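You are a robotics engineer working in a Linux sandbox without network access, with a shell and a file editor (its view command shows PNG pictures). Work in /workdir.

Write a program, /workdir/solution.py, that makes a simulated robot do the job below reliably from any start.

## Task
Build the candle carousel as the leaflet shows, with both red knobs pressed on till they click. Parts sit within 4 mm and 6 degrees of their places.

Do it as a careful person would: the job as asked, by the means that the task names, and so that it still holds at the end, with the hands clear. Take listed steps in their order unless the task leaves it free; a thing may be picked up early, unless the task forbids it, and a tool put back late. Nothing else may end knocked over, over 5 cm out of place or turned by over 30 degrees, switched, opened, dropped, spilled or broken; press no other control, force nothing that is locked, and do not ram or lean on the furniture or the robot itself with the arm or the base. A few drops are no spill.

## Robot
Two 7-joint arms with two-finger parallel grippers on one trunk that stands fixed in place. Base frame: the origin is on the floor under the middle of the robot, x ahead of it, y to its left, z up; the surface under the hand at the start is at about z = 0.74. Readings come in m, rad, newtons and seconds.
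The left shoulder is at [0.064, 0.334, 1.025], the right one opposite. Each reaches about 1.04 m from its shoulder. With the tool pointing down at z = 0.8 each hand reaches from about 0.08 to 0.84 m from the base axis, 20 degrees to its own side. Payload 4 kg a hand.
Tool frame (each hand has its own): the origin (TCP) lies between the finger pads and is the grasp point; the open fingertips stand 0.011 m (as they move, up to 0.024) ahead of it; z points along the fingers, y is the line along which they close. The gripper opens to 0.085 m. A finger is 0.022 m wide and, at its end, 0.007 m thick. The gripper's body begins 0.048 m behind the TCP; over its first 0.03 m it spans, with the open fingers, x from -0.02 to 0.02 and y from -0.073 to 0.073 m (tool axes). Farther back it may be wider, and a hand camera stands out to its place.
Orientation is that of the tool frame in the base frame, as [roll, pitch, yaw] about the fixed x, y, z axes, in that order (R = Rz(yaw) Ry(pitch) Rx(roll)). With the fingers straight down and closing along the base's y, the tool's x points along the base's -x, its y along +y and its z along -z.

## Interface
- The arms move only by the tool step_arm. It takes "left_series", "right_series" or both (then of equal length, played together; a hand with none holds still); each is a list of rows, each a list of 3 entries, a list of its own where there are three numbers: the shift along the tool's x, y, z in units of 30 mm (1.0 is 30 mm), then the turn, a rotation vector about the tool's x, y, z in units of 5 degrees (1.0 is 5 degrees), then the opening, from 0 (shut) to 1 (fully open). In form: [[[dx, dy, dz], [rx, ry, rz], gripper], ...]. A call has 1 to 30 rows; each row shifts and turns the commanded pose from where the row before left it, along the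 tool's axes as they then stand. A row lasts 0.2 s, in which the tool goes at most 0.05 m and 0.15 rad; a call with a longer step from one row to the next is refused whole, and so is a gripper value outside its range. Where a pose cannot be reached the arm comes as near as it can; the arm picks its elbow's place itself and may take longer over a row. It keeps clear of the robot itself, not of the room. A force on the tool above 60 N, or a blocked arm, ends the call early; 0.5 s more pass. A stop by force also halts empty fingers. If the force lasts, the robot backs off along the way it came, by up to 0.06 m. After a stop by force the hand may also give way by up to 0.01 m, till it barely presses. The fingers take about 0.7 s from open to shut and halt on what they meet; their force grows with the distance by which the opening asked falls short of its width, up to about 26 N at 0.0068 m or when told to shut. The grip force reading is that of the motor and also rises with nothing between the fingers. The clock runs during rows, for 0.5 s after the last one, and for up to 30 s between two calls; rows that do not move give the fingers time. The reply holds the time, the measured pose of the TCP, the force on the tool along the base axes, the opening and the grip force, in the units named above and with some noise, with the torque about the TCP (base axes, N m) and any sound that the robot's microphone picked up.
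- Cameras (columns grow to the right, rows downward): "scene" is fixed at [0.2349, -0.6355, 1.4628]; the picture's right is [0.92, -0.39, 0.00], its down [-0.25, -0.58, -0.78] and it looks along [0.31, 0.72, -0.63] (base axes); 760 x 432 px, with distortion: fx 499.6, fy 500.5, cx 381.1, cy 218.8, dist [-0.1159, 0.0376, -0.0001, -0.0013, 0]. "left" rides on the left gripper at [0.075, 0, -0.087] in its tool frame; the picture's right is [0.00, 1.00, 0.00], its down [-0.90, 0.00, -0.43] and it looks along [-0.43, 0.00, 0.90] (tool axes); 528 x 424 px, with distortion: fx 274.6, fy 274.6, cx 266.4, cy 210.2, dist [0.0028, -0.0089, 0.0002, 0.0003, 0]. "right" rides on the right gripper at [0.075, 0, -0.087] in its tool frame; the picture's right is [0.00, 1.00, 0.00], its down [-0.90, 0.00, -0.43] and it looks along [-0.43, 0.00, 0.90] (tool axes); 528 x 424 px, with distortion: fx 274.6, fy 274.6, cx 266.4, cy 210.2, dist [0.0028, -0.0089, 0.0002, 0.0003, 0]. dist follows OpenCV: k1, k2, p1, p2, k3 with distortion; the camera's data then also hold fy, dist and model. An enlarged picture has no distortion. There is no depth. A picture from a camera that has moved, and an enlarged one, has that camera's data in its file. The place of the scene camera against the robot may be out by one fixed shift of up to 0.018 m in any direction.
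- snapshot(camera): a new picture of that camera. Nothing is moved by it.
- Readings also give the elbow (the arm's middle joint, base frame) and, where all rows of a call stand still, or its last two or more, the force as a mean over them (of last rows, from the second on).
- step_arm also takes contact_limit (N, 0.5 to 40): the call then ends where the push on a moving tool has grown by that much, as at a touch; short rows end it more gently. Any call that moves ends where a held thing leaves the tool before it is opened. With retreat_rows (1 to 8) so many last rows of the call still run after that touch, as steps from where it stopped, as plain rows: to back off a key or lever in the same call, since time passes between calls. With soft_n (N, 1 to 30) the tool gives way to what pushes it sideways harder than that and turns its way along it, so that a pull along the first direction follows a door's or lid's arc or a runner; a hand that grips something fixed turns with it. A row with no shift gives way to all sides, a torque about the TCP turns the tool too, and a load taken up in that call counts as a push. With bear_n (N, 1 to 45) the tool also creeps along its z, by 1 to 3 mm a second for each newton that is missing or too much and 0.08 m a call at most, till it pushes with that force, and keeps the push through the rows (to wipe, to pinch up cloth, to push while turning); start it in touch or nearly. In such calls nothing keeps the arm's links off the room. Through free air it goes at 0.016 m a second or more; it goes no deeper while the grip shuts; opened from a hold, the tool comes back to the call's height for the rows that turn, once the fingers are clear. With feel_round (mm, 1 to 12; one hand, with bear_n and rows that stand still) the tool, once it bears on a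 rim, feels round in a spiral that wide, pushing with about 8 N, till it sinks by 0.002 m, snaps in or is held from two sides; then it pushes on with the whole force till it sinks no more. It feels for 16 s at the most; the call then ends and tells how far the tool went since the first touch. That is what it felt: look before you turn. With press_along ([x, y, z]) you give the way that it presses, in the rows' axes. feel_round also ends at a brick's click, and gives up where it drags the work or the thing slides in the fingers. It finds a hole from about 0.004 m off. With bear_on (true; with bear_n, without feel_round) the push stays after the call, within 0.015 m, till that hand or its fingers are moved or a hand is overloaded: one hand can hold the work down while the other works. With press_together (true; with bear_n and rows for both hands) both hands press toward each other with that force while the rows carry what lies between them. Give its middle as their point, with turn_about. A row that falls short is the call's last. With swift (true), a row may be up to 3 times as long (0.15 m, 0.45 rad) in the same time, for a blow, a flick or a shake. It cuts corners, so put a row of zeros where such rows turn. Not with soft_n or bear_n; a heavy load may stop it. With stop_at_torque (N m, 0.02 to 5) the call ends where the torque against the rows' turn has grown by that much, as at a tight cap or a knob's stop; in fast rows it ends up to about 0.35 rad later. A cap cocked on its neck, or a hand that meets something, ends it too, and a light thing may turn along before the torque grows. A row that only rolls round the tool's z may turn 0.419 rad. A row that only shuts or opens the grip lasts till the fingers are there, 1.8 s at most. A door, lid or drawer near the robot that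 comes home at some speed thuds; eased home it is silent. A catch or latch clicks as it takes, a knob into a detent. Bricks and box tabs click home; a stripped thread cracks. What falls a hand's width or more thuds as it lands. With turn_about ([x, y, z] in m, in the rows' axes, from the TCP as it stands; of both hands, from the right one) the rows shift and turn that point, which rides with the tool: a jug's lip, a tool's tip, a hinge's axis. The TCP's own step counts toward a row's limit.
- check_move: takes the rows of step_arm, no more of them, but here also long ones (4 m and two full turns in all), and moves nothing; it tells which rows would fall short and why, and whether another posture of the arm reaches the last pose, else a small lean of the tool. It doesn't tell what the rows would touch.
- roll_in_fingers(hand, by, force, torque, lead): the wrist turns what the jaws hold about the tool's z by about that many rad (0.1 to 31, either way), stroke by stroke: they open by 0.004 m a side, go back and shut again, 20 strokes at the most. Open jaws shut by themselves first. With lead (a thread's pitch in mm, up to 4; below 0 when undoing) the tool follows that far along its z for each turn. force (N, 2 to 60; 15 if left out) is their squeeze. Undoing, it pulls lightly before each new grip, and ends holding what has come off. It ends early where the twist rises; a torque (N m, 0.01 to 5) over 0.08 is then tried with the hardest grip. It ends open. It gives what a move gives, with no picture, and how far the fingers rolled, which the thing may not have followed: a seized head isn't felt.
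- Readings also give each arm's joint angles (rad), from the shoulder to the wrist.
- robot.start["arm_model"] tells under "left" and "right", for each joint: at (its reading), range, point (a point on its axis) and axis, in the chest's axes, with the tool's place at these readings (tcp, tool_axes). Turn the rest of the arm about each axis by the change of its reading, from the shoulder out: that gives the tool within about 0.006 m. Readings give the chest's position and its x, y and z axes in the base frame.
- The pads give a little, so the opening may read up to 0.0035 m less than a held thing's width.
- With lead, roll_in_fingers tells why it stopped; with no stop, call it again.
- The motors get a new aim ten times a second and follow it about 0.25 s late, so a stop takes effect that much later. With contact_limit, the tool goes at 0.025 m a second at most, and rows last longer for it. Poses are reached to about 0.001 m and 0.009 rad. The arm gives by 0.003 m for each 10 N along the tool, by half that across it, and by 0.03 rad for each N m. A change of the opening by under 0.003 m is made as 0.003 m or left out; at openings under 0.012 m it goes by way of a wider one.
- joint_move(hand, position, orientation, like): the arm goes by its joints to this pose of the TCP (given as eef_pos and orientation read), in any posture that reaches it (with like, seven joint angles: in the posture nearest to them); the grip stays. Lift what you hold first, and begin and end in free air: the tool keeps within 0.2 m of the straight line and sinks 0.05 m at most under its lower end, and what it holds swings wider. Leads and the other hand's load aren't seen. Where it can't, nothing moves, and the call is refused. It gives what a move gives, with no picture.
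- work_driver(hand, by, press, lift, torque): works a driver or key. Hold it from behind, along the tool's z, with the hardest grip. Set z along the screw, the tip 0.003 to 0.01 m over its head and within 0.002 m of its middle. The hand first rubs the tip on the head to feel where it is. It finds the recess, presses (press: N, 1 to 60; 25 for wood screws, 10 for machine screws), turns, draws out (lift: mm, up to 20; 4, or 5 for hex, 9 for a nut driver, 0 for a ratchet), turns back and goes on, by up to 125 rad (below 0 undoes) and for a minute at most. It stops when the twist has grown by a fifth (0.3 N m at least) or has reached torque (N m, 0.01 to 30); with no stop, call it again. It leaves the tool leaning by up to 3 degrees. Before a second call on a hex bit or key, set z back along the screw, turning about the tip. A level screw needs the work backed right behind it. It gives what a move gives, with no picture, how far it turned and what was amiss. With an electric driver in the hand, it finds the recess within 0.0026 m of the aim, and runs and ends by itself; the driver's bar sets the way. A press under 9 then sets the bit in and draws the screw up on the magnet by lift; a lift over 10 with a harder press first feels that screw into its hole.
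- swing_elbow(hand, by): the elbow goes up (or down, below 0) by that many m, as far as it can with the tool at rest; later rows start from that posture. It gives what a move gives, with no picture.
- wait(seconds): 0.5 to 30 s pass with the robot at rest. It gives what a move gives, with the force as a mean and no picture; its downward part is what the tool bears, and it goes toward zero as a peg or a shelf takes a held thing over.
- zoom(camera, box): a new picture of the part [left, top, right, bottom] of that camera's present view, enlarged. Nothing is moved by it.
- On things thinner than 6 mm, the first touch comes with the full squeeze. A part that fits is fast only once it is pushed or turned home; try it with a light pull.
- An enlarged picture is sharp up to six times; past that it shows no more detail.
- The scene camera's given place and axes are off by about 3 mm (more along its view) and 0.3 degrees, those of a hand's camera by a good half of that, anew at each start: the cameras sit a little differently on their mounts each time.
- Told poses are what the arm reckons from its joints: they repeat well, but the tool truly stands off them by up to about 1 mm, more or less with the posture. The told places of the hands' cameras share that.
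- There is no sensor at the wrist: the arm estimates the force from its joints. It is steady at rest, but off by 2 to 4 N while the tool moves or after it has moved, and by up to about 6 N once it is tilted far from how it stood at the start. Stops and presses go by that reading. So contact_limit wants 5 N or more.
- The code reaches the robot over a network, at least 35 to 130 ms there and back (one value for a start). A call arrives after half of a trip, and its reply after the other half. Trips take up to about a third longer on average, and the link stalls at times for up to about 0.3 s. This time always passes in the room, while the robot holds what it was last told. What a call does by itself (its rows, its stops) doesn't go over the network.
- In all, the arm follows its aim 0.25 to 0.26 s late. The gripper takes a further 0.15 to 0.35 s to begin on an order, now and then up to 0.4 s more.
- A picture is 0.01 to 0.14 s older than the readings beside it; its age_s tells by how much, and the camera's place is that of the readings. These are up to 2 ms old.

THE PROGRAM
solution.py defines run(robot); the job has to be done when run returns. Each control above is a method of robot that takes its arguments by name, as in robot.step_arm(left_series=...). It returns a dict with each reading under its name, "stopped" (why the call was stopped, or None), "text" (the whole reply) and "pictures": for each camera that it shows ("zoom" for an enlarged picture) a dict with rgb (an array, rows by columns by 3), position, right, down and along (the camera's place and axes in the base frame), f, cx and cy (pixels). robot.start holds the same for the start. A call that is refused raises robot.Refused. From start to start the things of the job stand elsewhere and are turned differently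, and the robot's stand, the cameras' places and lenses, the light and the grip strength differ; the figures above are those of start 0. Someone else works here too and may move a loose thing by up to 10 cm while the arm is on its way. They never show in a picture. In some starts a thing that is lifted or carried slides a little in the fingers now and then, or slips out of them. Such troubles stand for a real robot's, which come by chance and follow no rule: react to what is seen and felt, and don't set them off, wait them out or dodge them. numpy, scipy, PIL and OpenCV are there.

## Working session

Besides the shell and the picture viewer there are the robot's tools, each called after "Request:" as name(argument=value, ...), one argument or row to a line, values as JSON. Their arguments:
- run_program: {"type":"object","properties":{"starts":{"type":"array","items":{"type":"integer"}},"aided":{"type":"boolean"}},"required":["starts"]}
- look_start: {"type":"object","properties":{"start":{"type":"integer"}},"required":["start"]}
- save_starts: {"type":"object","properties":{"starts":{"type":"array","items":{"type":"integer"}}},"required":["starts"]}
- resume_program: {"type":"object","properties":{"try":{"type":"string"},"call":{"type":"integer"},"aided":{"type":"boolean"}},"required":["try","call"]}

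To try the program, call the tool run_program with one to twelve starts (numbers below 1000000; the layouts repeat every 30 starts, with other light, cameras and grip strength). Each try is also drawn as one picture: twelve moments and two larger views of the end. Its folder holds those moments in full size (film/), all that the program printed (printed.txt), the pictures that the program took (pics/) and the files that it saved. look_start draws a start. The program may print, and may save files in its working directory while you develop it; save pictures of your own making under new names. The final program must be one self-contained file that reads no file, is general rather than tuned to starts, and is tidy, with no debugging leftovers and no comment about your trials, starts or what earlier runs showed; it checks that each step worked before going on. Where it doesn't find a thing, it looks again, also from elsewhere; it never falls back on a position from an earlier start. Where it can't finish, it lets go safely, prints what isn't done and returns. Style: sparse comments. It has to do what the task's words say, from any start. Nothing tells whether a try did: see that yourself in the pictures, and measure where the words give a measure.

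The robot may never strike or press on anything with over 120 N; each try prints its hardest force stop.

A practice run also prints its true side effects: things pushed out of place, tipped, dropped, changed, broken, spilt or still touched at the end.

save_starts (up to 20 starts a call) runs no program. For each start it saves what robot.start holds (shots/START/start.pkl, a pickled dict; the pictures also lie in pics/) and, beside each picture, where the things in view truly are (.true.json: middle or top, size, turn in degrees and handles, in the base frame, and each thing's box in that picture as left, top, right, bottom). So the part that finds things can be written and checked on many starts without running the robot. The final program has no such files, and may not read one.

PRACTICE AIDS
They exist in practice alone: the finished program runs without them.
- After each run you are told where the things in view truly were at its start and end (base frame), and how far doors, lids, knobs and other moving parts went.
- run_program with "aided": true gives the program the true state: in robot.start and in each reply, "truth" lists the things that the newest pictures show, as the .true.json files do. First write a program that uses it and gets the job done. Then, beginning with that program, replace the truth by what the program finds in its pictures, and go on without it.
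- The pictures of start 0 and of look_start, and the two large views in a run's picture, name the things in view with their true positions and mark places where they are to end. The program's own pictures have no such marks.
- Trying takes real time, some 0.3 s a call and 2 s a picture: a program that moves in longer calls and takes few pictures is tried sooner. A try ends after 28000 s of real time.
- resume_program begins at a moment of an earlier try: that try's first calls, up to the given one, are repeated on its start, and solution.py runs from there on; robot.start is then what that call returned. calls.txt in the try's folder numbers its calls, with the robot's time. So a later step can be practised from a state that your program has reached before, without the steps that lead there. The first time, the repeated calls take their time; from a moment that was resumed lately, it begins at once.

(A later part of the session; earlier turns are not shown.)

```bash
cd /workdir && cat src/e_find.py src/f_plan.py
```

```text
# ---------------------------------------------------------------- finding the parts

SURE = 0.27
SURE_FROM_AFAR = {SNOWMAN: 0.35, TEALIGHT: 0.4, BLOCK: 0.36}


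def resting(shape, lean, azimuth, floor):
    """A pose of the shape over the origin in which it touches a floor."""
    R = rot_z(azimuth) @ rot_y(lean)
    return frame((floor - (shape.edges[:, :3] @ R[2]).min()) * UP, R)


def rests(shape, fallen, floor):
    """The poses in which a shape may be found: as it is laid out, or as it may lie after a fall."""
    def ring(lean, count, span=360):
        return [resting(shape, lean * DEG, a * DEG, floor) for a in np.arange(count) * span / count]
    if shape in (BRIDGE, BLOCK):
        return ring(0, 30, 180)
    if shape is FAN:
        return ring(0, 8, 45)
    if shape is TURNTABLE:
        return ring(0, 1) + ring(21, 8) + [frame((floor - 0.02) * UP)] + (ring(107, 36) if fallen else [])
    lying = {TREE: [103], SNOWMAN: [90], KNOB: [90], TEALIGHT: [90], PILLAR: [90]}.get(shape, []) if fallen else []
    return ring(0, 1) + [T for lean in lying for T in ring(lean, 36 if shape is PILLAR else 16)]


def likeness(shape, T, shifts, views, known):
    """For each shift of a pose, how well the colours on and around the shape agree with the views."""
    pick = np.random.default_rng(0).permutation(len(shape.skin))[:260]
    P, N, colour = apply(T, shape.skin[pick, :3]), shape.skin[pick, 3:6] @ T[:3, :3].T, shape.skin[pick, 6].astype(int)
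    main = np.bincount(colour[colour != ANY]).argmax()
    sums = np.zeros((2, 2, len(shifts)))
    for view, free in zip(views, known):
        near = view.sample(view.clear, apply(T, shape.middle * UP) + shifts) > 0
        if len(shifts) == 1:
            near[0] = True
        facing = (N * unit(view.camera[:3, 3] - P - shifts[near, None])).sum(-1)
        for side, Q, weight in ((0, P, (colour != ANY) * np.maximum(facing - 0.2, 0)),
                                (1, P + 5 * MM * N, 1.0 * (abs(facing) < 0.45))):
            use = weight.any(0)
            v, u = view.pixels(Q[use] + shifts[near, None])
            value = 1 - view.colours[v, u, main] if side else view.colours[v, u, colour[use]]
            weight = weight[:, use] * view.clear[v, u]
            sums[side][:, near] += [(weight * np.where(free[v, u], value, 0.5 * value + 0.35 * side)).sum(1), weight.sum(1)]
    on, around = (sums[:, 0] + [[0], [1]]) / (sums[:, 1] + 2)
    return on * (0.6 + 0.4 * around)


def unclaimed(view, things):
    """Which pixels show none of the things."""
    mask = np.ones(view.rgb.shape[:2], np.uint8)
    for thing in things:
        uv, size = view.project(thing.points)
        shown = ((uv > -20) & (uv < np.array(mask.shape[::-1]) + 20)).all(1)
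        for centre, radius in zip(np.rint(uv[shown]).astype(int).tolist(), np.ceil(3.5 * MM / size[shown]).tolist()):
            cv2.circle(mask, centre, int(radius), 0, -1)
    return mask > 0


def outline_score(things, views, others, spread):
    scores = [np.zeros(1)]
    for view in views:
        P, normal = view.edges_of(things, others)
        if len(P):
            offset, merit = view.match(P, normal, spread)
            scores.append(merit * np.exp(-0.5 * (offset / spread) ** 2))
    return np.concatenate(scores).mean()


def with_spin(thing, views, others, period, step):
    """The thing turned about its axis till its holes and rings lie on those in the views."""
    tries = [Thing(thing.shape, thing.pose @ frame(R=rot_z(a))) for a in np.arange(0, period, step)]
    return max(tries, key=lambda t: outline_score([t], views, others, 2 * MM))


def with_spindle(turntable, views):
    """The turntable leant about its disc till its spindle lies on a thin rod in the views."""
    def rod_score(root, top):
        P = root[..., None, :] + (top - root)[:, None] * np.linspace(0.15, 0.97, 16)[:, None]
        total, count = 0, 8
        for view in views:
            side = 6 * MM * unit(np.cross((top - root)[:, None], view.camera[:3, 3] - P))
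            left, middle, right = (view.sample(view.logs, P + k * side) for k in (-1, 0, 1))
            contrast = np.minimum(*(abs(middle - flank).sum(-1) for flank in (left, right)))
            shown = view.sample(view.clear, P)
            total, count = total + (shown * contrast / (contrast + 0.3)).sum(1), count + shown.sum(1)
        return total / count

    root, axis, length = turntable.at(DISC_TOP), turntable.pose[:3, 2], SPINDLE_TOP - DISC_TOP
    square = np.mgrid[-1:1:65j, -1:1:65j, 0:1].reshape(3, -1).T
    tops = root + length * unit(UP + 0.65 * square) @ swing(UP, UP if axis[2] > 0.5 else axis).T
    top = tops[rod_score(root, tops).argmax()]
    R = swing(axis, top - root)
    return Thing(TURNTABLE, turned(turntable.pose, R, root))


def with_nose(snowman, view, others):
    """The snowman turned till its nose, which points along its -y, lies on the orange in a view from above."""
    spins = np.arange(0, 360, 2) * DEG
    P = apply(snowman.pose, [[r * MM * level(a - math.pi / 2) + NOSE * UP for r in (11, 11.5, 12, 12.5)] for a in spins])
    orange = view.sample(view.colours[..., ORANGE], P).mean(1) * view.sees(P[:, -1], others)
    if orange.max() < 0.2:
        raise Trouble("the snowman's nose is not seen")
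    off = wrap(spins - spins[orange.argmax()])
    spin = spins[orange.argmax()] + np.average(off, weights=orange * (abs(off) < 20 * DEG))
    return Thing(SNOWMAN, snowman.pose @ frame(R=rot_z(spin)))


def settle(thing, views, others, give=None):
    """Fits a loose thing, leaving it the freedom that its way of resting allows."""
    upright = thing.pose[2, 2] > 0.9999 and thing.shape is not TURNTABLE
    give = give or ((5, 5, 0.001, 0.001, 0.001, 3) if upright else (5, 5, 4, 2, 2, 5))
    F = frame(thing.middle)
    thing, support = thing.moved(guess([thing], views, give, F, others)), 0.0
    for spread in (2 * MM, MM):
        D, support = fit([thing], views, give, F, others, spread)
        thing = thing.moved(D)
    return thing, support


def apart(a, b):
    return norm(a.middle - b.middle)


def coincides(thing, others):
    return any(other.shape is thing.shape and apart(thing, other) < 0.012 for other in others)


def verify(thing, views, others, known):
    """Fits a thing from near its pose; also returns how sure it is that the thing is there (0 to 1)."""
    thing, support = settle(thing, views, others)
    if coincides(thing, others):
        return thing, 0.0
    return thing, support * likeness(thing.shape, thing.pose, np.zeros((1, 3)), views, known)[0]


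def oriented(thing, views, others):
    """A thing found by its colour, turned the way that its finer features show."""
    if thing.shape is TURNTABLE:
        return with_spin(with_spindle(thing, views), views, others, math.pi, 12 * DEG)
    if thing.shape is BASE:
        return with_spin(settle(thing, views, others)[0], views, others, 2 * math.pi, 5 * DEG)
    return thing


def search(shape, views, others, area, fallen=False, floor=TABLE, hints=(), ruled_out=()):
    """The likeliest place of a shape among the other things, and how sure that is."""
    known = [unclaimed(view, others) for view in views]
    tinted = [free * view.colours[..., shape.colours].max(-1) for view, free in zip(views, known)]
    step = 7 * MM if shape in (BASE, BLOCK) else 4 * MM
    grid = np.mgrid[area[0]:area[1]:step, area[2]:area[3]:step, 0:1].reshape(3, -1).T
    candidates, seeds = [], {}
    for T in rests(shape, fallen, floor):
        core = apply(T, shape.middle * UP)
        height = round(core[2], 3)
        if height not in seeds:
            P = grid + height * UP
            shown = [view.sample(view.clear, P) for view in views]
            votes = sum(seen * view.sample(tint, P) for view, seen, tint in zip(views, shown, tinted))
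            seeds[height] = grid[votes > 0.3 * sum(shown) + 0.1]
        shifts = seeds[height] - core * [1, 1, 0]
        if len(shifts):
            scores = likeness(shape, T, shifts, views, known)
            for _ in range(10):
                i = scores.argmax()
                candidates.append((scores[i], shifted(T, shifts[i])))
                scores[np.linalg.norm(shifts - shifts[i], axis=1) < 0.015] = 0
    candidates.sort(key=lambda c: -c[0])
    best, tried = (None, 0.0), []
    for score, T in [(1.0, T) for T in hints] + candidates:
        thing = Thing(shape, T)
        if score < max(best[1], SURE) or best[1] > 0.6 or len(tried) >= 10 + len(hints):
            break
        if not any(apart(thing, other) < 0.015 and angle(T[:3, 2], other.pose[:3, 2]) < 0.2 for other in tried):
            tried.append(thing)
            found, sure = verify(oriented(thing, views, others), views, others, known)
            if sure > best[1] and not coincides(found, ruled_out):
                best = found, sure
    return best


# ---------------------------------------------------------------- planning

class Grip:
    """How a part is held and seated, in mm: where the pads touch, how low they may reach, how wide it is there,
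    how far it goes into its seat and how far above the seat it is let go."""

    def __init__(self, height, floor, width, entry, drop=0.0, period=15):
        self.height, self.floor, self.width, self.entry, self.drop = np.array([height, floor, width, entry, drop]) * MM
        self.opening = max(self.width + 13 * MM, 28 * MM)
        self.spins = np.arange(0, 360, period) * DEG


GRIPS = {TURNTABLE: Grip(168, 148, 6, 13), SNOWMAN: Grip(19, 9.5, 27, 6.5, 0.5, 360), TREE: Grip(27, 18, 24, 6.5, 0.5),
         TEALIGHT: Grip(12, 5.5, 38, 6, 2), PILLAR: Grip(127, 113, 19, 13), BRIDGE: Grip(5, 1.2, 22, 51, 0.5, 180),
         KNOB: Grip(10, 2.5, 22, 10), FAN: Grip(40, 32.5, 17.8, 17, 0, 45)}
AZIMUTHS = np.arange(0, 360, 15) * DEG


def holds(part):
    """Tool poses in the part's frame by which it can be picked up as it rests and then be set down upright."""
    grip, lying = GRIPS[part.shape], part.pose[2, 2] < 0.7
    places = [(a, x * MM) for a in (0, math.pi) for x in (-40, 40)] if part.shape is BRIDGE else [(a, 0) for a in AZIMUTHS]
    for tilt in np.array((45, 60, 75, -45, -60, -75) if lying else (0, 15, 25, 35, 45, -15, -25, -35, -45)) * DEG:
        shift = 0.0 if lying else np.clip(10 * math.sin(tilt), -5, 5) * MM
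        seated = (grip.height - grip.floor - (11 * MM - abs(shift)) * abs(math.sin(tilt))) / math.cos(tilt)
        for azimuth, x in places:
            R, contact = pointing(azimuth, tilt), np.array([x, 0, grip.height])
            rise = part.pose[2, :3] @ R
            if rise[2] < -0.6 and abs(rise[1]) < (0.15 if lying else 0.6):
                free = apply(part.pose, contact)[2] - TABLE - 1.2 * MM - shift * rise[0]
                depth = (free - 11 * MM * abs(rise[0]) - (grip.opening / 2 + 7 * MM) * abs(rise[1])) / -rise[2]
                depth = min(depth, seated, 18 * MM)
                if depth > 2 * MM:
                    yield frame(contact - R @ [shift, 0, fingertip(grip.width) - depth], R)


def backed(T, distance):
    """A tool pose drawn back upward, within the plane between the fingers."""
    return shifted(T, distance * unit(UP - T[2, 1] * T[:3, 1]))


class Room:
    """What a hand and its load must keep clear of: the things, the table, the leaflets, the wall and the idle hand."""

    def __init__(self, things, wall):
        ridge = np.linspace([LEAFLETS_X, -0.7, LEAFLETS_TOP], [LEAFLETS_X, 0.9, LEAFLETS_TOP], 160)
        self.points, self.wall = np.vstack([ridge] + [thing.points for thing in things]), wall
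        self.tree = cKDTree(self.points)
        self.costs = {}

    def bounds(self, arm, P):
        x, y, z = P.T
        idle = np.maximum.reduce([x - 0.57, y * SIDE[arm.name] + 0.36, 0.98 - z])
        return np.minimum.reduce([z - TABLE, np.maximum(LEAFLETS_X - x, z - LEAFLETS_TOP), self.wall - y, idle])

    def clearance(self, arm, T, opening):
        """The least distance of the fingers and of the rest of the hand from anything."""
        boxes = hand_boxes(opening)
        P = apply(inverse(T), self.points)
        P = P[(abs(P - [0.02, 0, -0.15]) < [0.115, 0.11, 0.21]).all(1)]
        d = self.bounds(arm, apply(T, box_corners(boxes))).reshape(-1, 8).min(1)
        if len(P):
            d = np.minimum(d, box_distance(boxes, P).min(1))
        return d[:6].min(), d[6:].min()

    def crowding(self, arm, T, opening):
        """The cost of coming down to a pose; infinite where the hand would touch something."""
        key = arm.name, opening, (T.round(4) + 0.0).tobytes()
        if key not in self.costs:
            cost = 0.0
            for height, least in ((0, 0.8 * MM), (0.02, 2 * MM), (0.05, 3 * MM), (0.09, 3 * MM)):
                fingers, body = self.clearance(arm, backed(T, height), opening)
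                if fingers < least or body < 5 * MM:
                    cost = math.inf
                    break
                cost = max(cost, max(0, 1 - body / 0.03) ** 2 + (max(0, 1 - fingers / 0.01) ** 2 if height else 0))
            self.costs[key] = cost
        return self.costs[key]

    def leeway(self, arm, T, load):
        least = min(self.clearance(arm, T, arm.opening if load is None else arm.width))
        if load is not None:
            P = apply(T, load)
            least = min(least, self.bounds(arm, P).min(), self.tree.query(P, distance_upper_bound=0.03)[0].min())
        return least

    def route(self, arm, goal, lowest, load=None):
        """Legs that lead up, across and down to the goal; load: points of what is held, in the tool frame."""
        start = arm.commanded
        ends = [(T[:2, 3], min(2 * MM, self.leeway(arm, T, load) - MM)) for T in (start, goal)]

        def passable(path):
            return all(arm.slack(T)[0] > 0.03 and self.leeway(arm, T, load) >
                       min(14 * MM, *(margin + 0.4 * norm(T[:2, 3] - end) for end, margin in ends)) for T in path)
        for height in np.arange(lowest, max(lowest, 1.12) + MM, 0.02):
            A, B = (arm.within_reach(shifted(T, max(0, height - T[2, 3]) * UP)) for T in (start, goal))
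            if passable(path_through([start, A], 0.02, 0.1) + path_through([goal, B], 0.02, 0.1)):
                direct = arm.sweep(A, B)
                for detour in (0, 0.07, 0.14):
                    bulge = detour * np.sin(np.linspace(0, math.pi, len(direct) + 1)[1:])
                    across = [shifted(T, [-out, 0, 0]) for T, out in zip(direct, bulge)]
                    if passable(across):
                        return [A], across, [goal]
        raise Trouble(f"the {arm.name} hand finds no free way")


def strain(arm, T):
    """The cost of working at a pose near the arm's limits, and the wrist's roll there."""
    slack, roll = arm.slack(T)
    if slack > 0.12:
        slack = min(slack, arm.slack(backed(T, 0.07))[0])
    return (max(0, 1.4 - 3 * slack) ** 2 if slack > 0.12 else math.inf), roll


class Move:
    """One carry: which arm, its pose in the part's frame, and the index of the goal."""

    def __init__(self, cost, arm, hold, goal):
        self.cost, self.arm, self.hold, self.goal = cost, arm, hold, goal


def plan(arms, part, goals, room, ways=None, extra=lambda arm, hold, goal: 0.0):
    """The easiest way to take a part to one of the goal poses with a single grasp, or None."""
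    opening, options, strains = GRIPS[part.shape].opening, [], {}
    for hold in holds(part) if ways is None else ways:
        lean = (angle(-hold[:3, 2], UP) / (40 * DEG)) ** 2
        for arm in arms:
            effort, roll = strain(arm, part.pose @ hold)
            for index, goal in enumerate(goals if effort < math.inf else ()):
                T = goal @ hold
                key = arm.name, (T.round(4) + 0.0).tobytes()
                if key not in strains:
                    strains[key] = strain(arm, T)
                cost = 0.4 * lean + effort + strains[key][0] + 0.08 * abs(strains[key][1] - roll)
                if cost < math.inf:
                    options.append(Move(cost + extra(arm, hold, index), arm, hold, index))
    best = Move(math.inf, None, None, None)
    for move in sorted(options, key=lambda m: m.cost):
        if move.cost >= best.cost:
            break
        for pose in (part.pose, goals[move.goal]):
            if move.cost < best.cost:
                move.cost += room.crowding(move.arm, pose @ move.hold, opening)
        best = min(best, move, key=lambda m: m.cost)
    return best if best.arm else None
```

```bash
cd /workdir && sed -n 1,290p src/g_build.py
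```

```text
# ---------------------------------------------------------------- the workplace

KIT = (FAN, BLOCK, TURNTABLE, PILLAR, PILLAR, BRIDGE, TEALIGHT, TEALIGHT, SNOWMAN, TREE, KNOB, KNOB)
BLOCK_HOLES = {TURNTABLE: (-0.06, 0.06), PILLAR: (-0.09, -0.03, 0.03, 0.09)}
TABLE_WIDTH, CRUISE = 1.2, 1.0


def surround(point, radius):
    return point + radius * np.vstack([np.eye(3), -np.eye(3)])


def square(point, radius):
    return point[0] - radius, point[0] + radius, point[1] - radius, point[1] + radius


class Workplace:
    """Knows where the things are, keeps that up to date and moves the hands among them."""

    def __init__(self, robot):
        self.robot = robot
        self.arms = [Arm(robot, name) for name in SIDE]
        self.loose, self.built, self.fast, self.ruled_out = [], [], [], []
        self.edge = 0.62

    @property
    def base(self):
        return self.built[0]

    def others(self, *things):
        return [thing for thing in self.built + self.loose if thing not in things]

    def room(self, *without):
        return Room(self.others(*without), self.edge - 0.025)

    @staticmethod
    def parking(arm):
        return frame([0.43, 0.46 * SIDE[arm.name], 1.03], pointing(math.pi, 0))

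    def ready(self):
        """Brings the elbows up and the hands to their parking places."""
        for arm in self.arms:
            high = frame([max(arm.pose[0, 3], 0.48), arm.pose[1, 3], 1.04], arm.pose[:3, :3])
            arm.glide([high] + [arm.rolled(high, -arm.joints[6] * share) for share in (0.25, 0.5)])
            arm.raise_elbow()
            arm.glide(arm.sweep(arm.commanded, self.parking(arm)))

    def park(self, arm):
        if max(gap(arm.commanded, self.parking(arm))) > 0.03:
            self.drive(arm, self.parking(arm))

    def drive(self, arm, goal, part=None):
        load = None if part is None else apply(inverse(arm.pose), part.points[::3])
        for leg in self.room(part).route(arm, goal, CRUISE if part is None else arm.commanded[2, 3], load):
            if len(leg) > 1 or max(gap(arm.commanded, leg[0])) > MM:
                arm.move(leg, step=0.04 if part is None else 0.03)
        if max(gap(arm.pose, goal) / np.array([0.006, 0.05])) > 1:
            raise Trouble(f"the {arm.name} hand falls short of its place")

    def travel(self, arm, goal, part=None):
        self.park(self.arms[1 - self.arms.index(arm)])
        self.drive(arm, goal, part)

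    def overview(self, x=0.53, tilt=-10 * DEG, places=(0.42, 0.14)):
        views = []
        for arm in sorted(self.arms, key=lambda a: -gap(a.commanded, self.parking(a))[0]):
            arm.opening = FULL_OPENING
            for y in places:
                self.travel(arm, arm.within_reach(frame([x, y * SIDE[arm.name], 1.07], pointing(math.pi, tilt))))
                views += [arm.tile((left, 0), (left + 0.625, 0.625)) for left in (0, 0.375)]
        return views

    def read_table(self, views):
        """Takes the table's colour in each camera and finds its left edge, where the wall stands."""
        grid = np.mgrid[0.42:0.75:0.01, -0.33:0.9:0.005, TABLE:1].transpose(1, 2, 3, 0)[:, :, 0]
        inner = grid[grid[..., 1] < 0.55]
        for arm in self.arms:
            tones = [view.sample(view.logs, inner[view.sees(inner)]) for view in views if view.arm is arm]
            arm.table_colour = np.median(np.vstack(tones), axis=0)
        shown = sum(view.sample(view.clear, grid).sum(0) for view in views)
        bare = sum(view.sample(view.clear * view.colours[..., BARE], grid).sum(0) for view in views)
        self.edge = max(0.6, grid[0, bare > 0.5 * shown + 1, 1].max(initial=0))

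    def locate(self, shape, views, others, thorough, area=None):
        """Searches the table for a shape; if thorough, also fallen over or lying on the base."""
        area = area or (0.402, LEAFLETS_X, self.edge - TABLE_WIDTH, self.edge)
        hints = [frame(apply(block.pose, [x, 0, BLOCK_TOP - SOCKET]))
                 for block in others if block.shape is BLOCK for x in BLOCK_HOLES.get(shape, ())]
        found = [search(shape, views, others, area, hints=hints, ruled_out=self.ruled_out)]
        if thorough and found[0][1] < 0.5:
            for where, floor in ((area, TABLE), (square(self.base.middle, 0.1), TABLE + BASE_TOP)):
                found.append(search(shape, views, others, where, True, floor, ruled_out=self.ruled_out))
        thing, sure = max(found, key=lambda f: f[1])
        return thing if sure > SURE_FROM_AFAR.get(shape, SURE) else None

    def first_survey(self):
        views = self.overview()
        self.read_table(views)
        base = self.locate(BASE, views, [], False)
        if base is None:
            views += self.overview(0.6, 0.0, (0.3, 0.0))
            base = self.locate(BASE, views, [], False)
        if base is None:
            raise Trouble("the base is not seen")
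        self.built = [base]
        self.loose = []
        for arm in self.arms[::-1]:
            base.pose = calibrate(arm, self.circle(arm), base)
        self.loose = [Thing(shape, frame([0, 0, -1])) for shape in KIT]
        self.survey(views)

    def circle(self, arm):
        """Pictures of the base from all round."""
        middle, views = self.base.at(BASE_TOP), []
        ahead = heading(middle - arm.shoulder)
        for azimuth, tilt, distance in ((180, -25, 0.33), (100, 5, 0.29), (40, 25, 0.34), (-40, 25, 0.34), (-100, 5, 0.29)):
            T = arm.viewpoint(middle, distance, ahead + SIDE[arm.name] * azimuth * DEG, tilt * DEG)
            T = arm.within_reach(shifted(T, max(0, CRUISE - T[2, 3]) * UP))
            try:
                self.travel(arm, T)
            except Trouble:
                continue
            views.append(arm.picture(self.base.points))
        return views

    def survey(self, views=None):
        """Looks over the whole table and finds again whatever has moved."""
        views = views or self.overview()
        if self.track(views, self.loose) < 0.4:
            base = self.locate(BASE, views, [], False)
            if base is None:
                raise Lost("the base is not seen")
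            self.shift(self.built, base.pose @ inverse(self.base.pose))
            self.track(views, [])
        missing = []
        for thing in self.loose:
            found, support = settle(thing, views, self.others(thing))
            if support > 0.65 and not coincides(found, self.ruled_out + self.others(thing)):
                thing.pose = found.pose
            else:
                missing.append(thing)
        for further in (None, (0.6, 0.0, (0.3, 0.0)), (0.45, -30 * DEG, (0.5, 0.25))):
            if further and any(thing.shape is not BLOCK for thing in missing):
                views += self.overview(*further)
            for thing in list(missing):
                found = self.locate(thing.shape, views, self.others(*missing), len(missing) < 4 or further)
                if found:
                    thing.pose = found.pose
                    missing.remove(thing)
        for thing in missing:
            thing.pose = frame([0, 0, -1])
            self.ruled_out = [other for other in self.ruled_out if other.shape is not thing.shape]

    @staticmethod
    def shift(things, D):
        for thing in things:
            thing.pose = D @ thing.pose

    def track(self, views, others):
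        """Fits all that is built to the views; returns the share of its outline that they bear out."""
        self.shift(self.built, frame((TABLE - self.base.pose[2, 3]) * UP))
        D, support = fit(self.built, views, (3, 3, 1, 0.001, 0.001, 2), others=others, spread=2.5 * MM)
        if support > 0.4:
            self.shift(self.built, D)
        return support

    def look_down(self, thing, point, height):
        """A picture of a thing from straight above one of its points."""
        room, options = self.room(), []
        for arm in self.arms:
            for R in (pointing(azimuth, tilt * DEG) for azimuth in AZIMUTHS[::2] for tilt in (-25, -10, 5)):
                T = frame(point + height * UP - R @ CAMERA_MOUNT[:3, 3], R)
                effort, roll = strain(arm, T)
                if effort < math.inf:
                    options.append((effort + room.crowding(arm, T, FULL_OPENING) + 0.05 * abs(roll - arm.joints[6])
                                    + gap(arm.commanded, T)[0], arm, T))
        cost, arm, T = min(options, key=lambda option: option[0], default=(math.inf, None, None))
        if cost == math.inf:
            raise Trouble(f"the {thing.shape.name} cannot be seen from above")
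        arm.opening = FULL_OPENING
        self.travel(arm, T)
        return self.confirm(arm, thing)

    def confirm(self, arm, thing, give=None):
        """Checks in a close picture that a thing is where it was thought to be, and corrects its pose."""
        view = arm.picture(np.vstack([thing.points, surround(thing.middle, 0.035)]))
        found, support = settle(thing, [view], self.others(thing), give)
        if support < 0.6 or coincides(found, self.others(thing)):
            near = thing in self.loose and self.look_round(arm, thing)
            raise (Trouble if near else Lost)(f"the {thing.shape.name} is not where it was expected")
        thing.pose = found.pose
        return view

    def look_round(self, arm, thing):
        """Draws back and looks for a thing near the place where it was missed; returns whether it is found."""
        spot = np.append(thing.middle[:2], TABLE)
        T = arm.viewpoint(spot, 0.38, heading(-arm.commanded[:3, 0]), -10 * DEG)
        arm.opening = FULL_OPENING
        self.travel(arm, arm.within_reach(shifted(T, min(0, 1.08 - T[2, 3]) * UP)))
        view = arm.picture(surround(spot, 0.16))
        found = self.locate(thing.shape, [view], self.others(thing), False, square(spot, 0.12))
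        if found:
            thing.pose = found.pose
        else:
            self.ruled_out.append(Thing(thing.shape, thing.pose))
        return found is not None


# ---------------------------------------------------------------- handling

TOUCH = 7
MISSES = np.array([[0, 0], [0, 0], [1.5, 0], [-1.5, 0], [0, 1.5], [0, -1.5]]) * MM


class Handler(Workplace):
    """Picks parts up and seats them."""

    def above(self, part, T):
        """A grasping pose drawn back till the fingers are clear of the part."""
        return backed(T, part.points[:, 2].max() - T[2, 3] + 0.042)

    def grasp(self, arm, part, hold):
        grip, expected = GRIPS[part.shape], part.pose
        arm.opening = grip.opening
        self.travel(arm, self.above(part, part.pose @ hold))
        if part in self.loose:
            self.confirm(arm, part)
        T = part.pose @ hold
        if gap(T, expected @ hold)[0] > 5 * MM and self.room(part).crowding(arm, T, grip.opening) == math.inf:
            raise Trouble(f"the {part.shape.name} has moved")
        arm.move([self.above(part, T)])
        if arm.creep(backed(T, 6 * MM), TOUCH, 5 * MM) or arm.creep(T, TOUCH):
            if gap(arm.pose, T)[0] > 3 * MM:
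                self.let_go(arm, part)
                raise Lost(f"something is in the way of the fingers at the {part.shape.name}")
            arm.move([backed(arm.pose, 1.2 * MM)])
        arm.jaws(0.0)
        if not -4.5 * MM < arm.width - grip.width < 3 * MM or arm.width < 3 * MM:
            self.let_go(arm, part)
            raise Lost(f"the fingers missed the {part.shape.name}")
        contact = apply(inverse(arm.pose), part.at(grip.height))
        part.pose = shifted(part.pose, -contact[1] * arm.pose[:3, 1])
        arm.held, arm.hold = part, inverse(arm.pose) @ part.pose

    def let_go(self, arm, part):
        arm.held = None
        arm.jaws(GRIPS[part.shape].opening)
        arm.glide([backed(arm.commanded, 0.012)], step=0.01, rest=0)
        arm.glide([self.above(part, arm.commanded)], step=0.02)

    def measure(self, arm, carrier, seat):
        """Finds in one picture how the held part sits in the fingers and where its seat is."""
        part = arm.held
        view = arm.picture(np.vstack([part.points, surround(seat[:3, 3], 0.045)]))
        others = self.others(part)
        pads = frame(apply(arm.pose, [0, 0, fingertip(arm.width) - 8 * MM]), arm.pose[:3, :3])
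        best = part, 0.0
        for slid in (None, (2, 0.5, 3, 0.5, 4, 2), (4, 0.5, 7, 0.5, 10, 3)):
            found = part.moved(guess([part], [view], slid, pads, others)) if slid else part
            for spread in (2.5 * MM, MM):
                D, support = fit([found], [view], (1.5, 0.7, 1.5, 0.5, 2, 1.5), pads, others, spread)
                found = found.moved(D)
            if support > best[1] + 0.05:
                best = found, support
            if best[1] > 0.75:
                break
        if best[1] > 0.35:
            part.pose = best[0].pose
            arm.hold = inverse(arm.pose) @ part.pose
        if carrier in self.built and self.track([view], self.loose) < 0.4:
            raise Lost("the carousel is not where it was")
        if carrier.shape is TURNTABLE:
            riders = self.riders()
            self.shift(riders, fit(riders, [view], (0.5, 0.5, 0.7, 0.3, 0.3, 4), others=self.others(*riders))[0])

    def riders(self):
        """The turntable and what stands on it."""
        return [thing for thing in self.built if thing.shape in (TURNTABLE, SNOWMAN, TREE)]

    def lower(self, arm, carrier, local, entry):
        """Brings the held part over its seat on the carrier and lowers it in."""
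        part = arm.held
        grip = GRIPS[part.shape]

        def aim(height):
            return shifted(carrier.pose @ local @ inverse(arm.hold), height * UP)
        self.travel(arm, aim(entry + 0.022), part)
        self.measure(arm, carrier, carrier.pose @ local)
        for miss in MISSES:
```

```bash
cd /workdir && sed -n 291,600p src/g_build.py; cat dev/hooks.py
```

```text
            if strain(arm, aim(0))[0] == math.inf or min(self.room(part).clearance(arm, aim(2 * MM), arm.width)) < -MM:
                raise Trouble(f"the {part.shape.name} has slid too far in the fingers")
            arm.move([aim(entry + 7 * MM)], step=0.02)
            self.measure(arm, carrier, carrier.pose @ local)
            forward = unit(arm.pose[:3, 0] * [1, 1, 0])
            aside = miss[0] * forward + miss[1] * np.cross(UP, forward)
            arm.move([shifted(aim(entry + 3 * MM), aside)])
            arm.creep(shifted(aim(grip.drop), aside), TOUCH, 1.5 * MM)
            short = arm.pose[2, 3] - aim(grip.drop)[2, 3]
            if short < max(2.5 * MM, 0.3 * min(entry, 0.013)) or (part.shape in (KNOB, FAN) and short < 0.6 * entry):
                return
            arm.move([shifted(arm.commanded, (entry + 4 * MM - short) * UP)], step=0.01)
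        raise Trouble(f"the {part.shape.name} does not go into its place")

    def carry(self, part, move, carrier, local, entry):
        arm, origin = move.arm, part.pose
        self.grasp(arm, part, move.hold)
        arm.clicked = False
        try:
            arm.move([backed(arm.commanded, 0.015)], step=0.01, rest=0)
            arm.move([shifted(arm.commanded, 0.02 * UP)], step=0.02)
            self.lower(arm, carrier, local, entry)
        except Trouble:
            if arm.held:
                self.put_back(arm, origin)
            raise
        if part.shape is KNOB and carrier in self.built:
            arm.press()
            self.fast += [part] * arm.clicked
        part.pose = carrier.pose @ local
        self.let_go(arm, part)

    def put_back(self, arm, origin):
        part, T = arm.held, origin @ inverse(arm.hold)
        self.travel(arm, backed(T, 0.03), part)
        arm.creep(T, TOUCH)
        self.let_go(arm, part)


# ---------------------------------------------------------------- the build

FLOOR = Thing(Shape("table", 0), np.eye(4))
TRIES = 6


class Builder(Handler):
    def build(self):
        self.ready()
        self.persist(self.first_survey)
        foot, shoulder = BASE_TOP - SOCKET, BASE_TOP - SOCKET + SHOULDER
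        self.fit_all(TURNTABLE, [(0, 0, foot)])
        self.persist(self.read_pockets)
        for shape, side in ((SNOWMAN, -1), (TREE, 1)):
            self.persist(self.fit_figure, self.parts(shape)[0], side)
        self.persist(self.spin, 0.0)
        self.fit_all(TEALIGHT, [(side * RING_X, RING_Y, BASE_TOP) for side in (-1, 1)])
        self.fit_all(PILLAR, [(side * POST_X, 0, foot) for side in (-1, 1)])
        self.fit_all(BRIDGE, [(0, 0, shoulder)])
        self.fit_all(KNOB, [(side * POST_X, 0, shoulder + BRIDGE_TOP) for side in (-1, 1)])
        for knob in [thing for thing in self.built if thing.shape is KNOB]:
            self.persist(self.push_home, knob)
        self.fit_all(FAN, [(0, 0, foot + SPINDLE_TOP - HUB_DEPTH)])

    def persist(self, step, *arguments):
        """Tries a step several times, looking over the table again where something was lost."""
        self.tried = []
        lost = False
        for remaining in reversed(range(TRIES)):
            try:
                if lost:
                    self.survey()
                return step(*arguments)
            except Trouble as trouble:
                print(f"{trouble}{'; trying again' if remaining else ''}")
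                if not remaining or any(arm.held for arm in self.arms):
                    raise
                lost = isinstance(trouble, Lost) and bool(self.loose)

    def parts(self, shape):
        return [thing for thing in self.loose if thing.shape is shape]

    def fit_all(self, shape, places):
        """Pairs like parts with their places from right to left, and does the longer carry first."""
        places = sorted(places, key=lambda p: apply(self.base.pose, p)[1])
        pairs = zip(sorted(self.parts(shape), key=lambda part: part.pose[1, 3]), places)
        for part, place in sorted(pairs, key=lambda pair: -norm(apply(self.base.pose, pair[1]) - pair[0].pose[:3, 3])):
            self.persist(self.fit_part, part, frame(place))

    def choose(self, part, goals, extra=lambda goal: 0.0, ignore=()):
        """A single grasp that takes a part to one of the goals; where there is none, the part is first moved into the open."""
        def cost(arm, hold, goal):
            return extra(goal) + sum(arm is move.arm and gap(hold, move.hold)[1] < 0.5 for move in self.tried)
        room = self.room(part, *ignore)
        move = plan(self.arms, part, goals, room, extra=cost)
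        if move is None or (part.shape is SNOWMAN and part.pose[2, 2] < 0.9):
            self.relay(part, goals, room)
            return None
        self.tried.append(move)
        return move

    def relay(self, part, goals, room):
        if part.shape not in (TURNTABLE, PILLAR):
            spots = np.mgrid[0.47:0.66:0.02, self.edge - TABLE_WIDTH + 0.12:self.edge - 0.12:0.02, TABLE:1].reshape(3, -1).T
            space = cKDTree(room.points[:, :2]).query(spots[:, :2])[0] - np.ptp(part.shape.skin[:, 0]) / 2
            merit = np.minimum(space, 0.08) - 0.08 * np.linalg.norm(spots - part.pose[:3, 3], axis=1) - (space < 0.02)
            for _ in range(8):
                spot, best = spots[merit.argmax()], merit.max()
                merit[np.linalg.norm(spots - spot, axis=1) < 0.07] = -1
                stands = [frame(spot, rot_z(a - math.pi / 2)) for a in GRIPS[part.shape].spins]
                move = best > -0.5 and plan(self.arms, part, stands, self.room(part))
                if move and plan(self.arms, Thing(part.shape, stands[move.goal]), goals, room):
                    self.carry(part, move, FLOOR, stands[move.goal], 0.0)
                    self.confirm(move.arm, part)
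                    return
        raise Lost(f"there is no way to take hold of the {part.shape.name}")

    def seat(self, part, move, carrier, local):
        """Carries a part to its place and checks that it sits there."""
        self.carry(part, move, carrier, local, GRIPS[part.shape].entry)
        self.confirm(move.arm, part, (2, 2, 2, 2, 2, 4))
        if not self.accept(part, [carrier.pose @ local]):
            raise Trouble(f"the {part.shape.name} does not sit right")

    def accept(self, part, goals):
        """Counts a part as built if it is at one of the goals."""
        goal = min(goals, key=lambda T: gap(T, part.pose)[1])
        if part not in self.fast:
            if part.pose[2, 3] < 0:
                raise Lost(f"the {part.shape.name} is not seen")
            turn = gap(goal, part.pose)[1] if part.shape in (SNOWMAN, BRIDGE, FAN) else angle(part.pose[:3, 2], UP)
            if apart(part, Thing(part.shape, goal)) > 3 * MM or turn > 5 * DEG:
                return False
        part.pose = goal
        self.loose.remove(part)
        self.built.append(part)
        return True

    def fit_part(self, part, place):
        places, move = [place @ frame(R=rot_z(a)) for a in GRIPS[part.shape].spins], None
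        if self.accept(part, [self.base.pose @ T for T in places]):
            return
        for _ in range(2):
            move = move or self.choose(part, [self.base.pose @ T for T in places])
        if move is None:
            raise Trouble(f"the {part.shape.name} is out of reach")
        self.seat(part, move, self.base, places[move.goal])

    def push_home(self, knob):
        """Presses a knob that has not clicked yet with the tips of the shut fingers."""
        if knob in self.fast:
            return
        top, room = knob.points[:, 2].max() + fingertip(0), self.room(knob)
        poses = [frame([*knob.pose[:2, 3], top], pointing(azimuth, 0)) for azimuth in AZIMUTHS]
        cost, arm, T = min(((strain(arm, T)[0] + room.crowding(arm, T, 0), arm, T) for arm in self.arms for T in poses),
                           key=lambda option: option[0])
        if cost == math.inf:
            raise Trouble("a knob is out of reach")
        arm.opening, arm.clicked = 0.0, False
        self.travel(arm, shifted(T, 0.025 * UP))
        arm.move([shifted(T, 4 * MM * UP)])
        arm.creep(T, TOUCH)
        arm.press()
        arm.move([shifted(T, 0.025 * UP)])
        if not arm.clicked:
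            raise Trouble("a knob has not clicked")
        self.fast.append(knob)

    def read_pockets(self):
        turntable = self.riders()[0]
        view = self.look_down(turntable, turntable.at(DISC_TOP) - [0.03, 0, 0], 0.33)
        others = self.others(turntable)
        found = with_spin(turntable, [view], others, math.pi, 6 * DEG)
        found, _ = settle(found, [view], others, give=(1, 1, 1, 0.3, 0.3, 6))
        turntable.pose = frame(self.base.at(BASE_TOP - SOCKET), rot_z(heading(found.pose[:3, 0])))

    def fit_figure(self, part, side):
        """Turns the figure's pocket toward a hand, which has to lean to keep off the spindle, and sets the figure in."""
        turntable, move = self.riders()[0], None
        places = [frame([0, side * POCKET_Y, DISC_TOP - POCKET_DEPTH], rot_z(a)) for a in GRIPS[part.shape].spins]
        turns = AZIMUTHS if len(places) == 1 else AZIMUTHS[::2]
        options = [(turn, place) for turn in turns for place in places]
        if self.accept(part, [turntable.pose @ T for T in places]):
            return
        for _ in range(2):
            if move is None:
                if part.shape is SNOWMAN and part.pose[2, 2] > 0.9:
                    view = self.look_down(part, part.at(NOSE), 0.2)
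                    part.pose = with_nose(part, view, self.others(part)).pose
                goals = [turntable.pose @ frame(R=rot_z(turn)) @ place for turn, place in options]
                move = self.choose(part, goals, lambda goal: 0.15 * (options[goal][0] != 0), self.riders()[1:])
        if move is None:
            raise Trouble(f"the {part.shape.name} is out of reach")
        turn, place = options[move.goal]
        self.spin(heading(turntable.pose[:3, 0]) + turn - heading(self.base.pose[:3, 0]))
        self.seat(part, move, turntable, place)

    def spin(self, yaw):
        """Turns the turntable by its spindle till it stands at an angle to the base."""
        riders = self.riders()
        turntable = riders[0]
        for _ in range(3):
            goal = self.base.pose @ frame((BASE_TOP - SOCKET) * UP, rot_z(yaw))
            if gap(turntable.pose, goal)[1] < 2 * DEG:
                return
            ways = [hold for hold in holds(turntable) if hold[2, 2] < -0.999]
            move = plan(self.arms, turntable, [goal], self.room(turntable), ways)
            if move is None:
                raise Trouble("the spindle is out of reach")
            arm, before = move.arm, turntable.pose
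            self.grasp(arm, turntable, move.hold)
            arm.held = None
            arm.move(arm.sweep(arm.commanded, frame(arm.commanded[:3, 3], (goal @ move.hold)[:3, :3])), turn=0.1)
            turntable.pose = before
            self.shift(riders, goal @ inverse(before))
            self.let_go(arm, turntable)
            view = arm.picture(surround(turntable.at(DISC_TOP), 0.07))
            D, support = fit(riders, [view], (1, 1, 1, 0.001, 0.001, 8), others=self.others(*riders), spread=3 * MM)
            if support < 0.4:
                raise Lost("the turntable is not as expected")
            self.shift(riders, turned(np.eye(4), rot_z(heading(D[:3, 0])), turntable.at(0)))
        raise Trouble("the turntable does not stay turned")

    def withdraw(self):
        for arm in self.arms:
            self.park(arm)


def run(robot):
    builder = Builder(robot)
    try:
        builder.build()
    except (Trouble, robot.Refused) as trouble:
        print("Not finished:", trouble)
    builder.withdraw()


# ======== development hooks
import builtins, pickle, time, traceback
_log = open("log.txt", "w")
np.set_printoptions(precision=1, suppress=True, linewidth=220)
G = dict(clock=0.0, truth=[], calls=0, B=None, text="")
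KEEP = []
NAMES = {'carousel base': BASE, 'carousel turntable': TURNTABLE, 'turned fir tree': TREE, 'turned snowman': SNOWMAN, 'carousel pillar': PILLAR,
         'carousel bridge': BRIDGE, 'carousel fan': FAN, 'carousel tealight': TEALIGHT, 'ball knob': KNOB, 'spindle block': BLOCK}
def log(*a): builtins.print("%6.1f #%d" % (G["clock"], G["calls"]), *a, file=_log, flush=True)
def print(*a): log("PRINT", *a); builtins.print(*a)
class Spy:
    def __init__(s, r): s.r = r; s.start = r.start; s.Refused = r.Refused
    def __getattr__(s, n):
        f = getattr(s.r, n)
        def call(**k):
            rep = f(**k); G["calls"] += 1; G["clock"] = rep.get("clock", G["clock"]); G["rep"] = rep
            if n == "zoom": G["truth"] = rep.get("truth") or []
            extra = [l for l in rep["text"].split("\n") if not l.startswith(("clock", "left_", "right_", "chest", "stops so far", "stopped in")) and "joints allow" not in l] if n != "zoom" else []
            if rep.get("stopped") or any(l.strip() for l in extra): log("   reply", n, (rep.get("stopped") or "")[:75], "|", " / ".join(extra)[:400])
            return rep
        return call
def vs_truth(t):
    mid = t.at(t.shape.edges[:, 2].max() / 2)
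    c = [x for x in G["truth"] if NAMES.get(x["name"]) is t.shape]
    if not c: return ""
    x = min(c, key=lambda x: norm(mid - x["centre"]))
    return "truth d%s tilt %.1f/%d yaw %.0f/%.0f" % ((mid - x["centre"]) * 1000, angle(t.pose[:3, 2], UP) / DEG, x["tilt"], heading(t.pose[:3, 0]) / DEG, x["yaw"])
_picture = Arm.tile
def picture(self, low, high):
    v = _picture(self, low, high); B = G["B"]
    fr = sys._getframe(1)
    while fr.f_code.co_name in ("picture", "<listcomp>"): fr = fr.f_back
    v.k = dict(pic=dict(rgb=cv2.imencode(".png", v.rgb)[1], f=v.f, centre=v.centre, told=v.told), hand=self.name, pose=self.pose, width=self.width, n=G["calls"],
               clock=G["clock"], truth=G["truth"], tag=fr.f_code.co_name, arm=self)
    KEEP.append(v.k); G["view"] = v; note(v)
    return v
def note(v):
    B = G["B"]; a = v.arm
    v.k.update(cal=(a.camera_error, a.offset, a.table_colour), held=a.held and (B.built + B.loose).index(a.held),
               nbuilt=len(B.built), things=[(t.shape.name, t.pose) for t in B.built + B.loose])
import sys
Arm.tile = picture
def wrapm(cls, name, after=None, before=None):
    f = getattr(cls, name)
    def g(self, *a, **k):
        st = before(self, *a, **k) if before else None
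        try: r = f(self, *a, **k)
        except Trouble as e:
            log("   !", name, e, G["sups"][:8] if name in ("confirm", "measure") else ""); raise
        if after: after(self, r, st, *a, **k)
        return r
    setattr(cls, name, g)
_fit = fit
def fit(*a, **k):
    D, s = _fit(*a, **k); G.setdefault("sups", []).append(round(float(s), 2)); return D, s
_verify = verify
def verify(*a, **k):
    t, s = _verify(*a, **k); G["sure"] = s; return t, s
_plan = plan
def plan(arms, part, *a, **k):
    t0 = time.process_time(); m = _plan(arms, part, *a, **k)
    log("plan", part.shape.name, m and "%s tilt %.0f cost %.2f goal %d" % (m.arm.name, math.asin(-m.hold[2, 0]) / DEG, m.cost, m.goal), "cpu %.1f" % (time.process_time() - t0))
    return m
def b_confirm(s, arm, thing, *a): G["sups"] = []; return thing.pose
def a_confirm(s, r, st, arm, thing, *a):
    note(r); m = thing.shape.middle * UP
    log("  confirm", thing.shape.name, G["sups"][-1], "moved", (thing.at(thing.shape.middle) - apply(st, m)) * 1000, "%.1f deg" % (gap(st, thing.pose)[1] / DEG), vs_truth(thing))
wrapm(Workplace, "confirm", a_confirm, b_confirm)
def b_measure(s, arm, carrier, seat): G["sups"] = []; return arm.hold, carrier.pose
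def a_measure(s, r, st, arm, carrier, seat):
    note(G["view"]); p = arm.held; h = GRIPS[p.shape].height * UP
    seat = carrier.pose @ inverse(st[1]) @ seat
    log("  measure", p.shape.name, G["sups"], "in hand", (apply(arm.hold, h) - apply(st[0], h)) * 1000, rotvec(arm.hold[:3, :3] @ st[0][:3, :3].T) / DEG,
        "carrier", (carrier.pose - st[1])[:3, 3] * 1000, "%.1f" % (wrap(heading(carrier.pose[:3, 0]) - heading(st[1][:3, 0])) / DEG),
        "off seat", (p.pose - seat)[:3, 3] * 1000, vs_truth(p), "| carrier", vs_truth(carrier) if carrier is not FLOOR else "")
wrapm(Handler, "measure", a_measure, b_measure)
def a_survey(s, r, st, *a):
    for t in s.built + s.loose: log("  survey", t.shape.name, t.pose[:3, 3] * 1000, "tilt %.0f" % (angle(t.pose[:3, 2], UP) / DEG))
    log("  SURVEY changed:", [(t.shape.name, "MISSING" if t.pose[2, 3] < 0 else "%s %.0f" % (t.pose[:3, 3] * 1000, angle(t.pose[:3, 2], UP) / DEG)) for t in s.built + s.loose if t.pose[2, 3] < 0 or (st[t][2, 3] > 0 and gap(st[t], t.pose)[0] > 0.004)], "views", len(KEEP))
wrapm(Workplace, "survey", a_survey, lambda s, *a: {t: t.pose for t in s.built + s.loose})
def a_cal(s, r, st):
    for a in s.arms: log("  cal", a.name, a.camera_error[:3, 3] * 1000, rotvec(a.camera_error[:3, :3]) * 1000, a.offset * 1000)
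wrapm(Workplace, "first_survey", a_cal)
wrapm(Arm, "creep", lambda s, r, st, T, *a, **k: log("  creep", r, "off", (s.pose - T)[:3, 3] * 1000, "dF", s.force - st), lambda s, *a, **k: s.force)
wrapm(Arm, "jaws", lambda s, r, st, o: log("  jaws %.1f -> %.1f" % (o * 1000, s.width * 1000), "dF", s.force - st), lambda s, *a, **k: s.force)
wrapm(Arm, "press", lambda s, r, st: log("  press", s.clicked, (s.pose - st)[:3, 3] * 1000, s.force, "trace", G.pop("trace")), lambda s: (G.update(trace=[], t0=s.pose), s.pose)[1])
wrapm(Arm, "read", lambda s, r, st, rep: G["trace"].append("%s %.0fN" % ((s.pose - G["t0"])[:3, 3] * 1000, s.force[2])) if "trace" in G else None)
wrapm(Workplace, "drive", lambda s, r, st, arm, goal, part=None: log("  drive", arm.name, goal[:3, 3] * 1000, "err", (arm.pose - goal)[:3, 3] * 1000, "%.1f deg" % (gap(arm.pose, goal)[1] / DEG), "dq7 %.2f" % (arm.joints[6] - arm.slack(goal)[1])) if VERBOSE else None)
wrapm(Builder, "accept", lambda s, r, st, part, *a: log("SEATED", part.shape.name) if r else None)
wrapm(Builder, "seat")
wrapm(Workplace, "look_round", lambda s, r, st, arm, t: (note(G["view"]), log("  look_round", r, t.shape.name, t.pose[:3, 3] * 1000, vs_truth(t))))
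wrapm(Builder, "spin", lambda s, r, st, yaw: log("SPUN %.0f" % (yaw / DEG), vs_truth(s.riders()[0])))
_with_nose = with_nose
def with_nose(*a):
    t = _with_nose(*a); log("  nose", vs_truth(t)); return t
_init = Workplace.__init__
def init(self, robot): _init(self, robot); G["B"] = self
Workplace.__init__ = init
VERBOSE = False
_run = run
def run(robot):
    try: _run(Spy(robot))
    except Exception: log(traceback.format_exc()); builtins.print("CRASH", traceback.format_exc()[-300:])
    for k in KEEP:
        a = k.pop("arm")
        if k["tag"] in ("overview", "circle"): k["cal"] = (a.camera_error, a.offset, a.table_colour)
    pickle.dump(KEEP, open("keep.pkl", "wb"))
    log("END cpu %.0f" % time.process_time())
```

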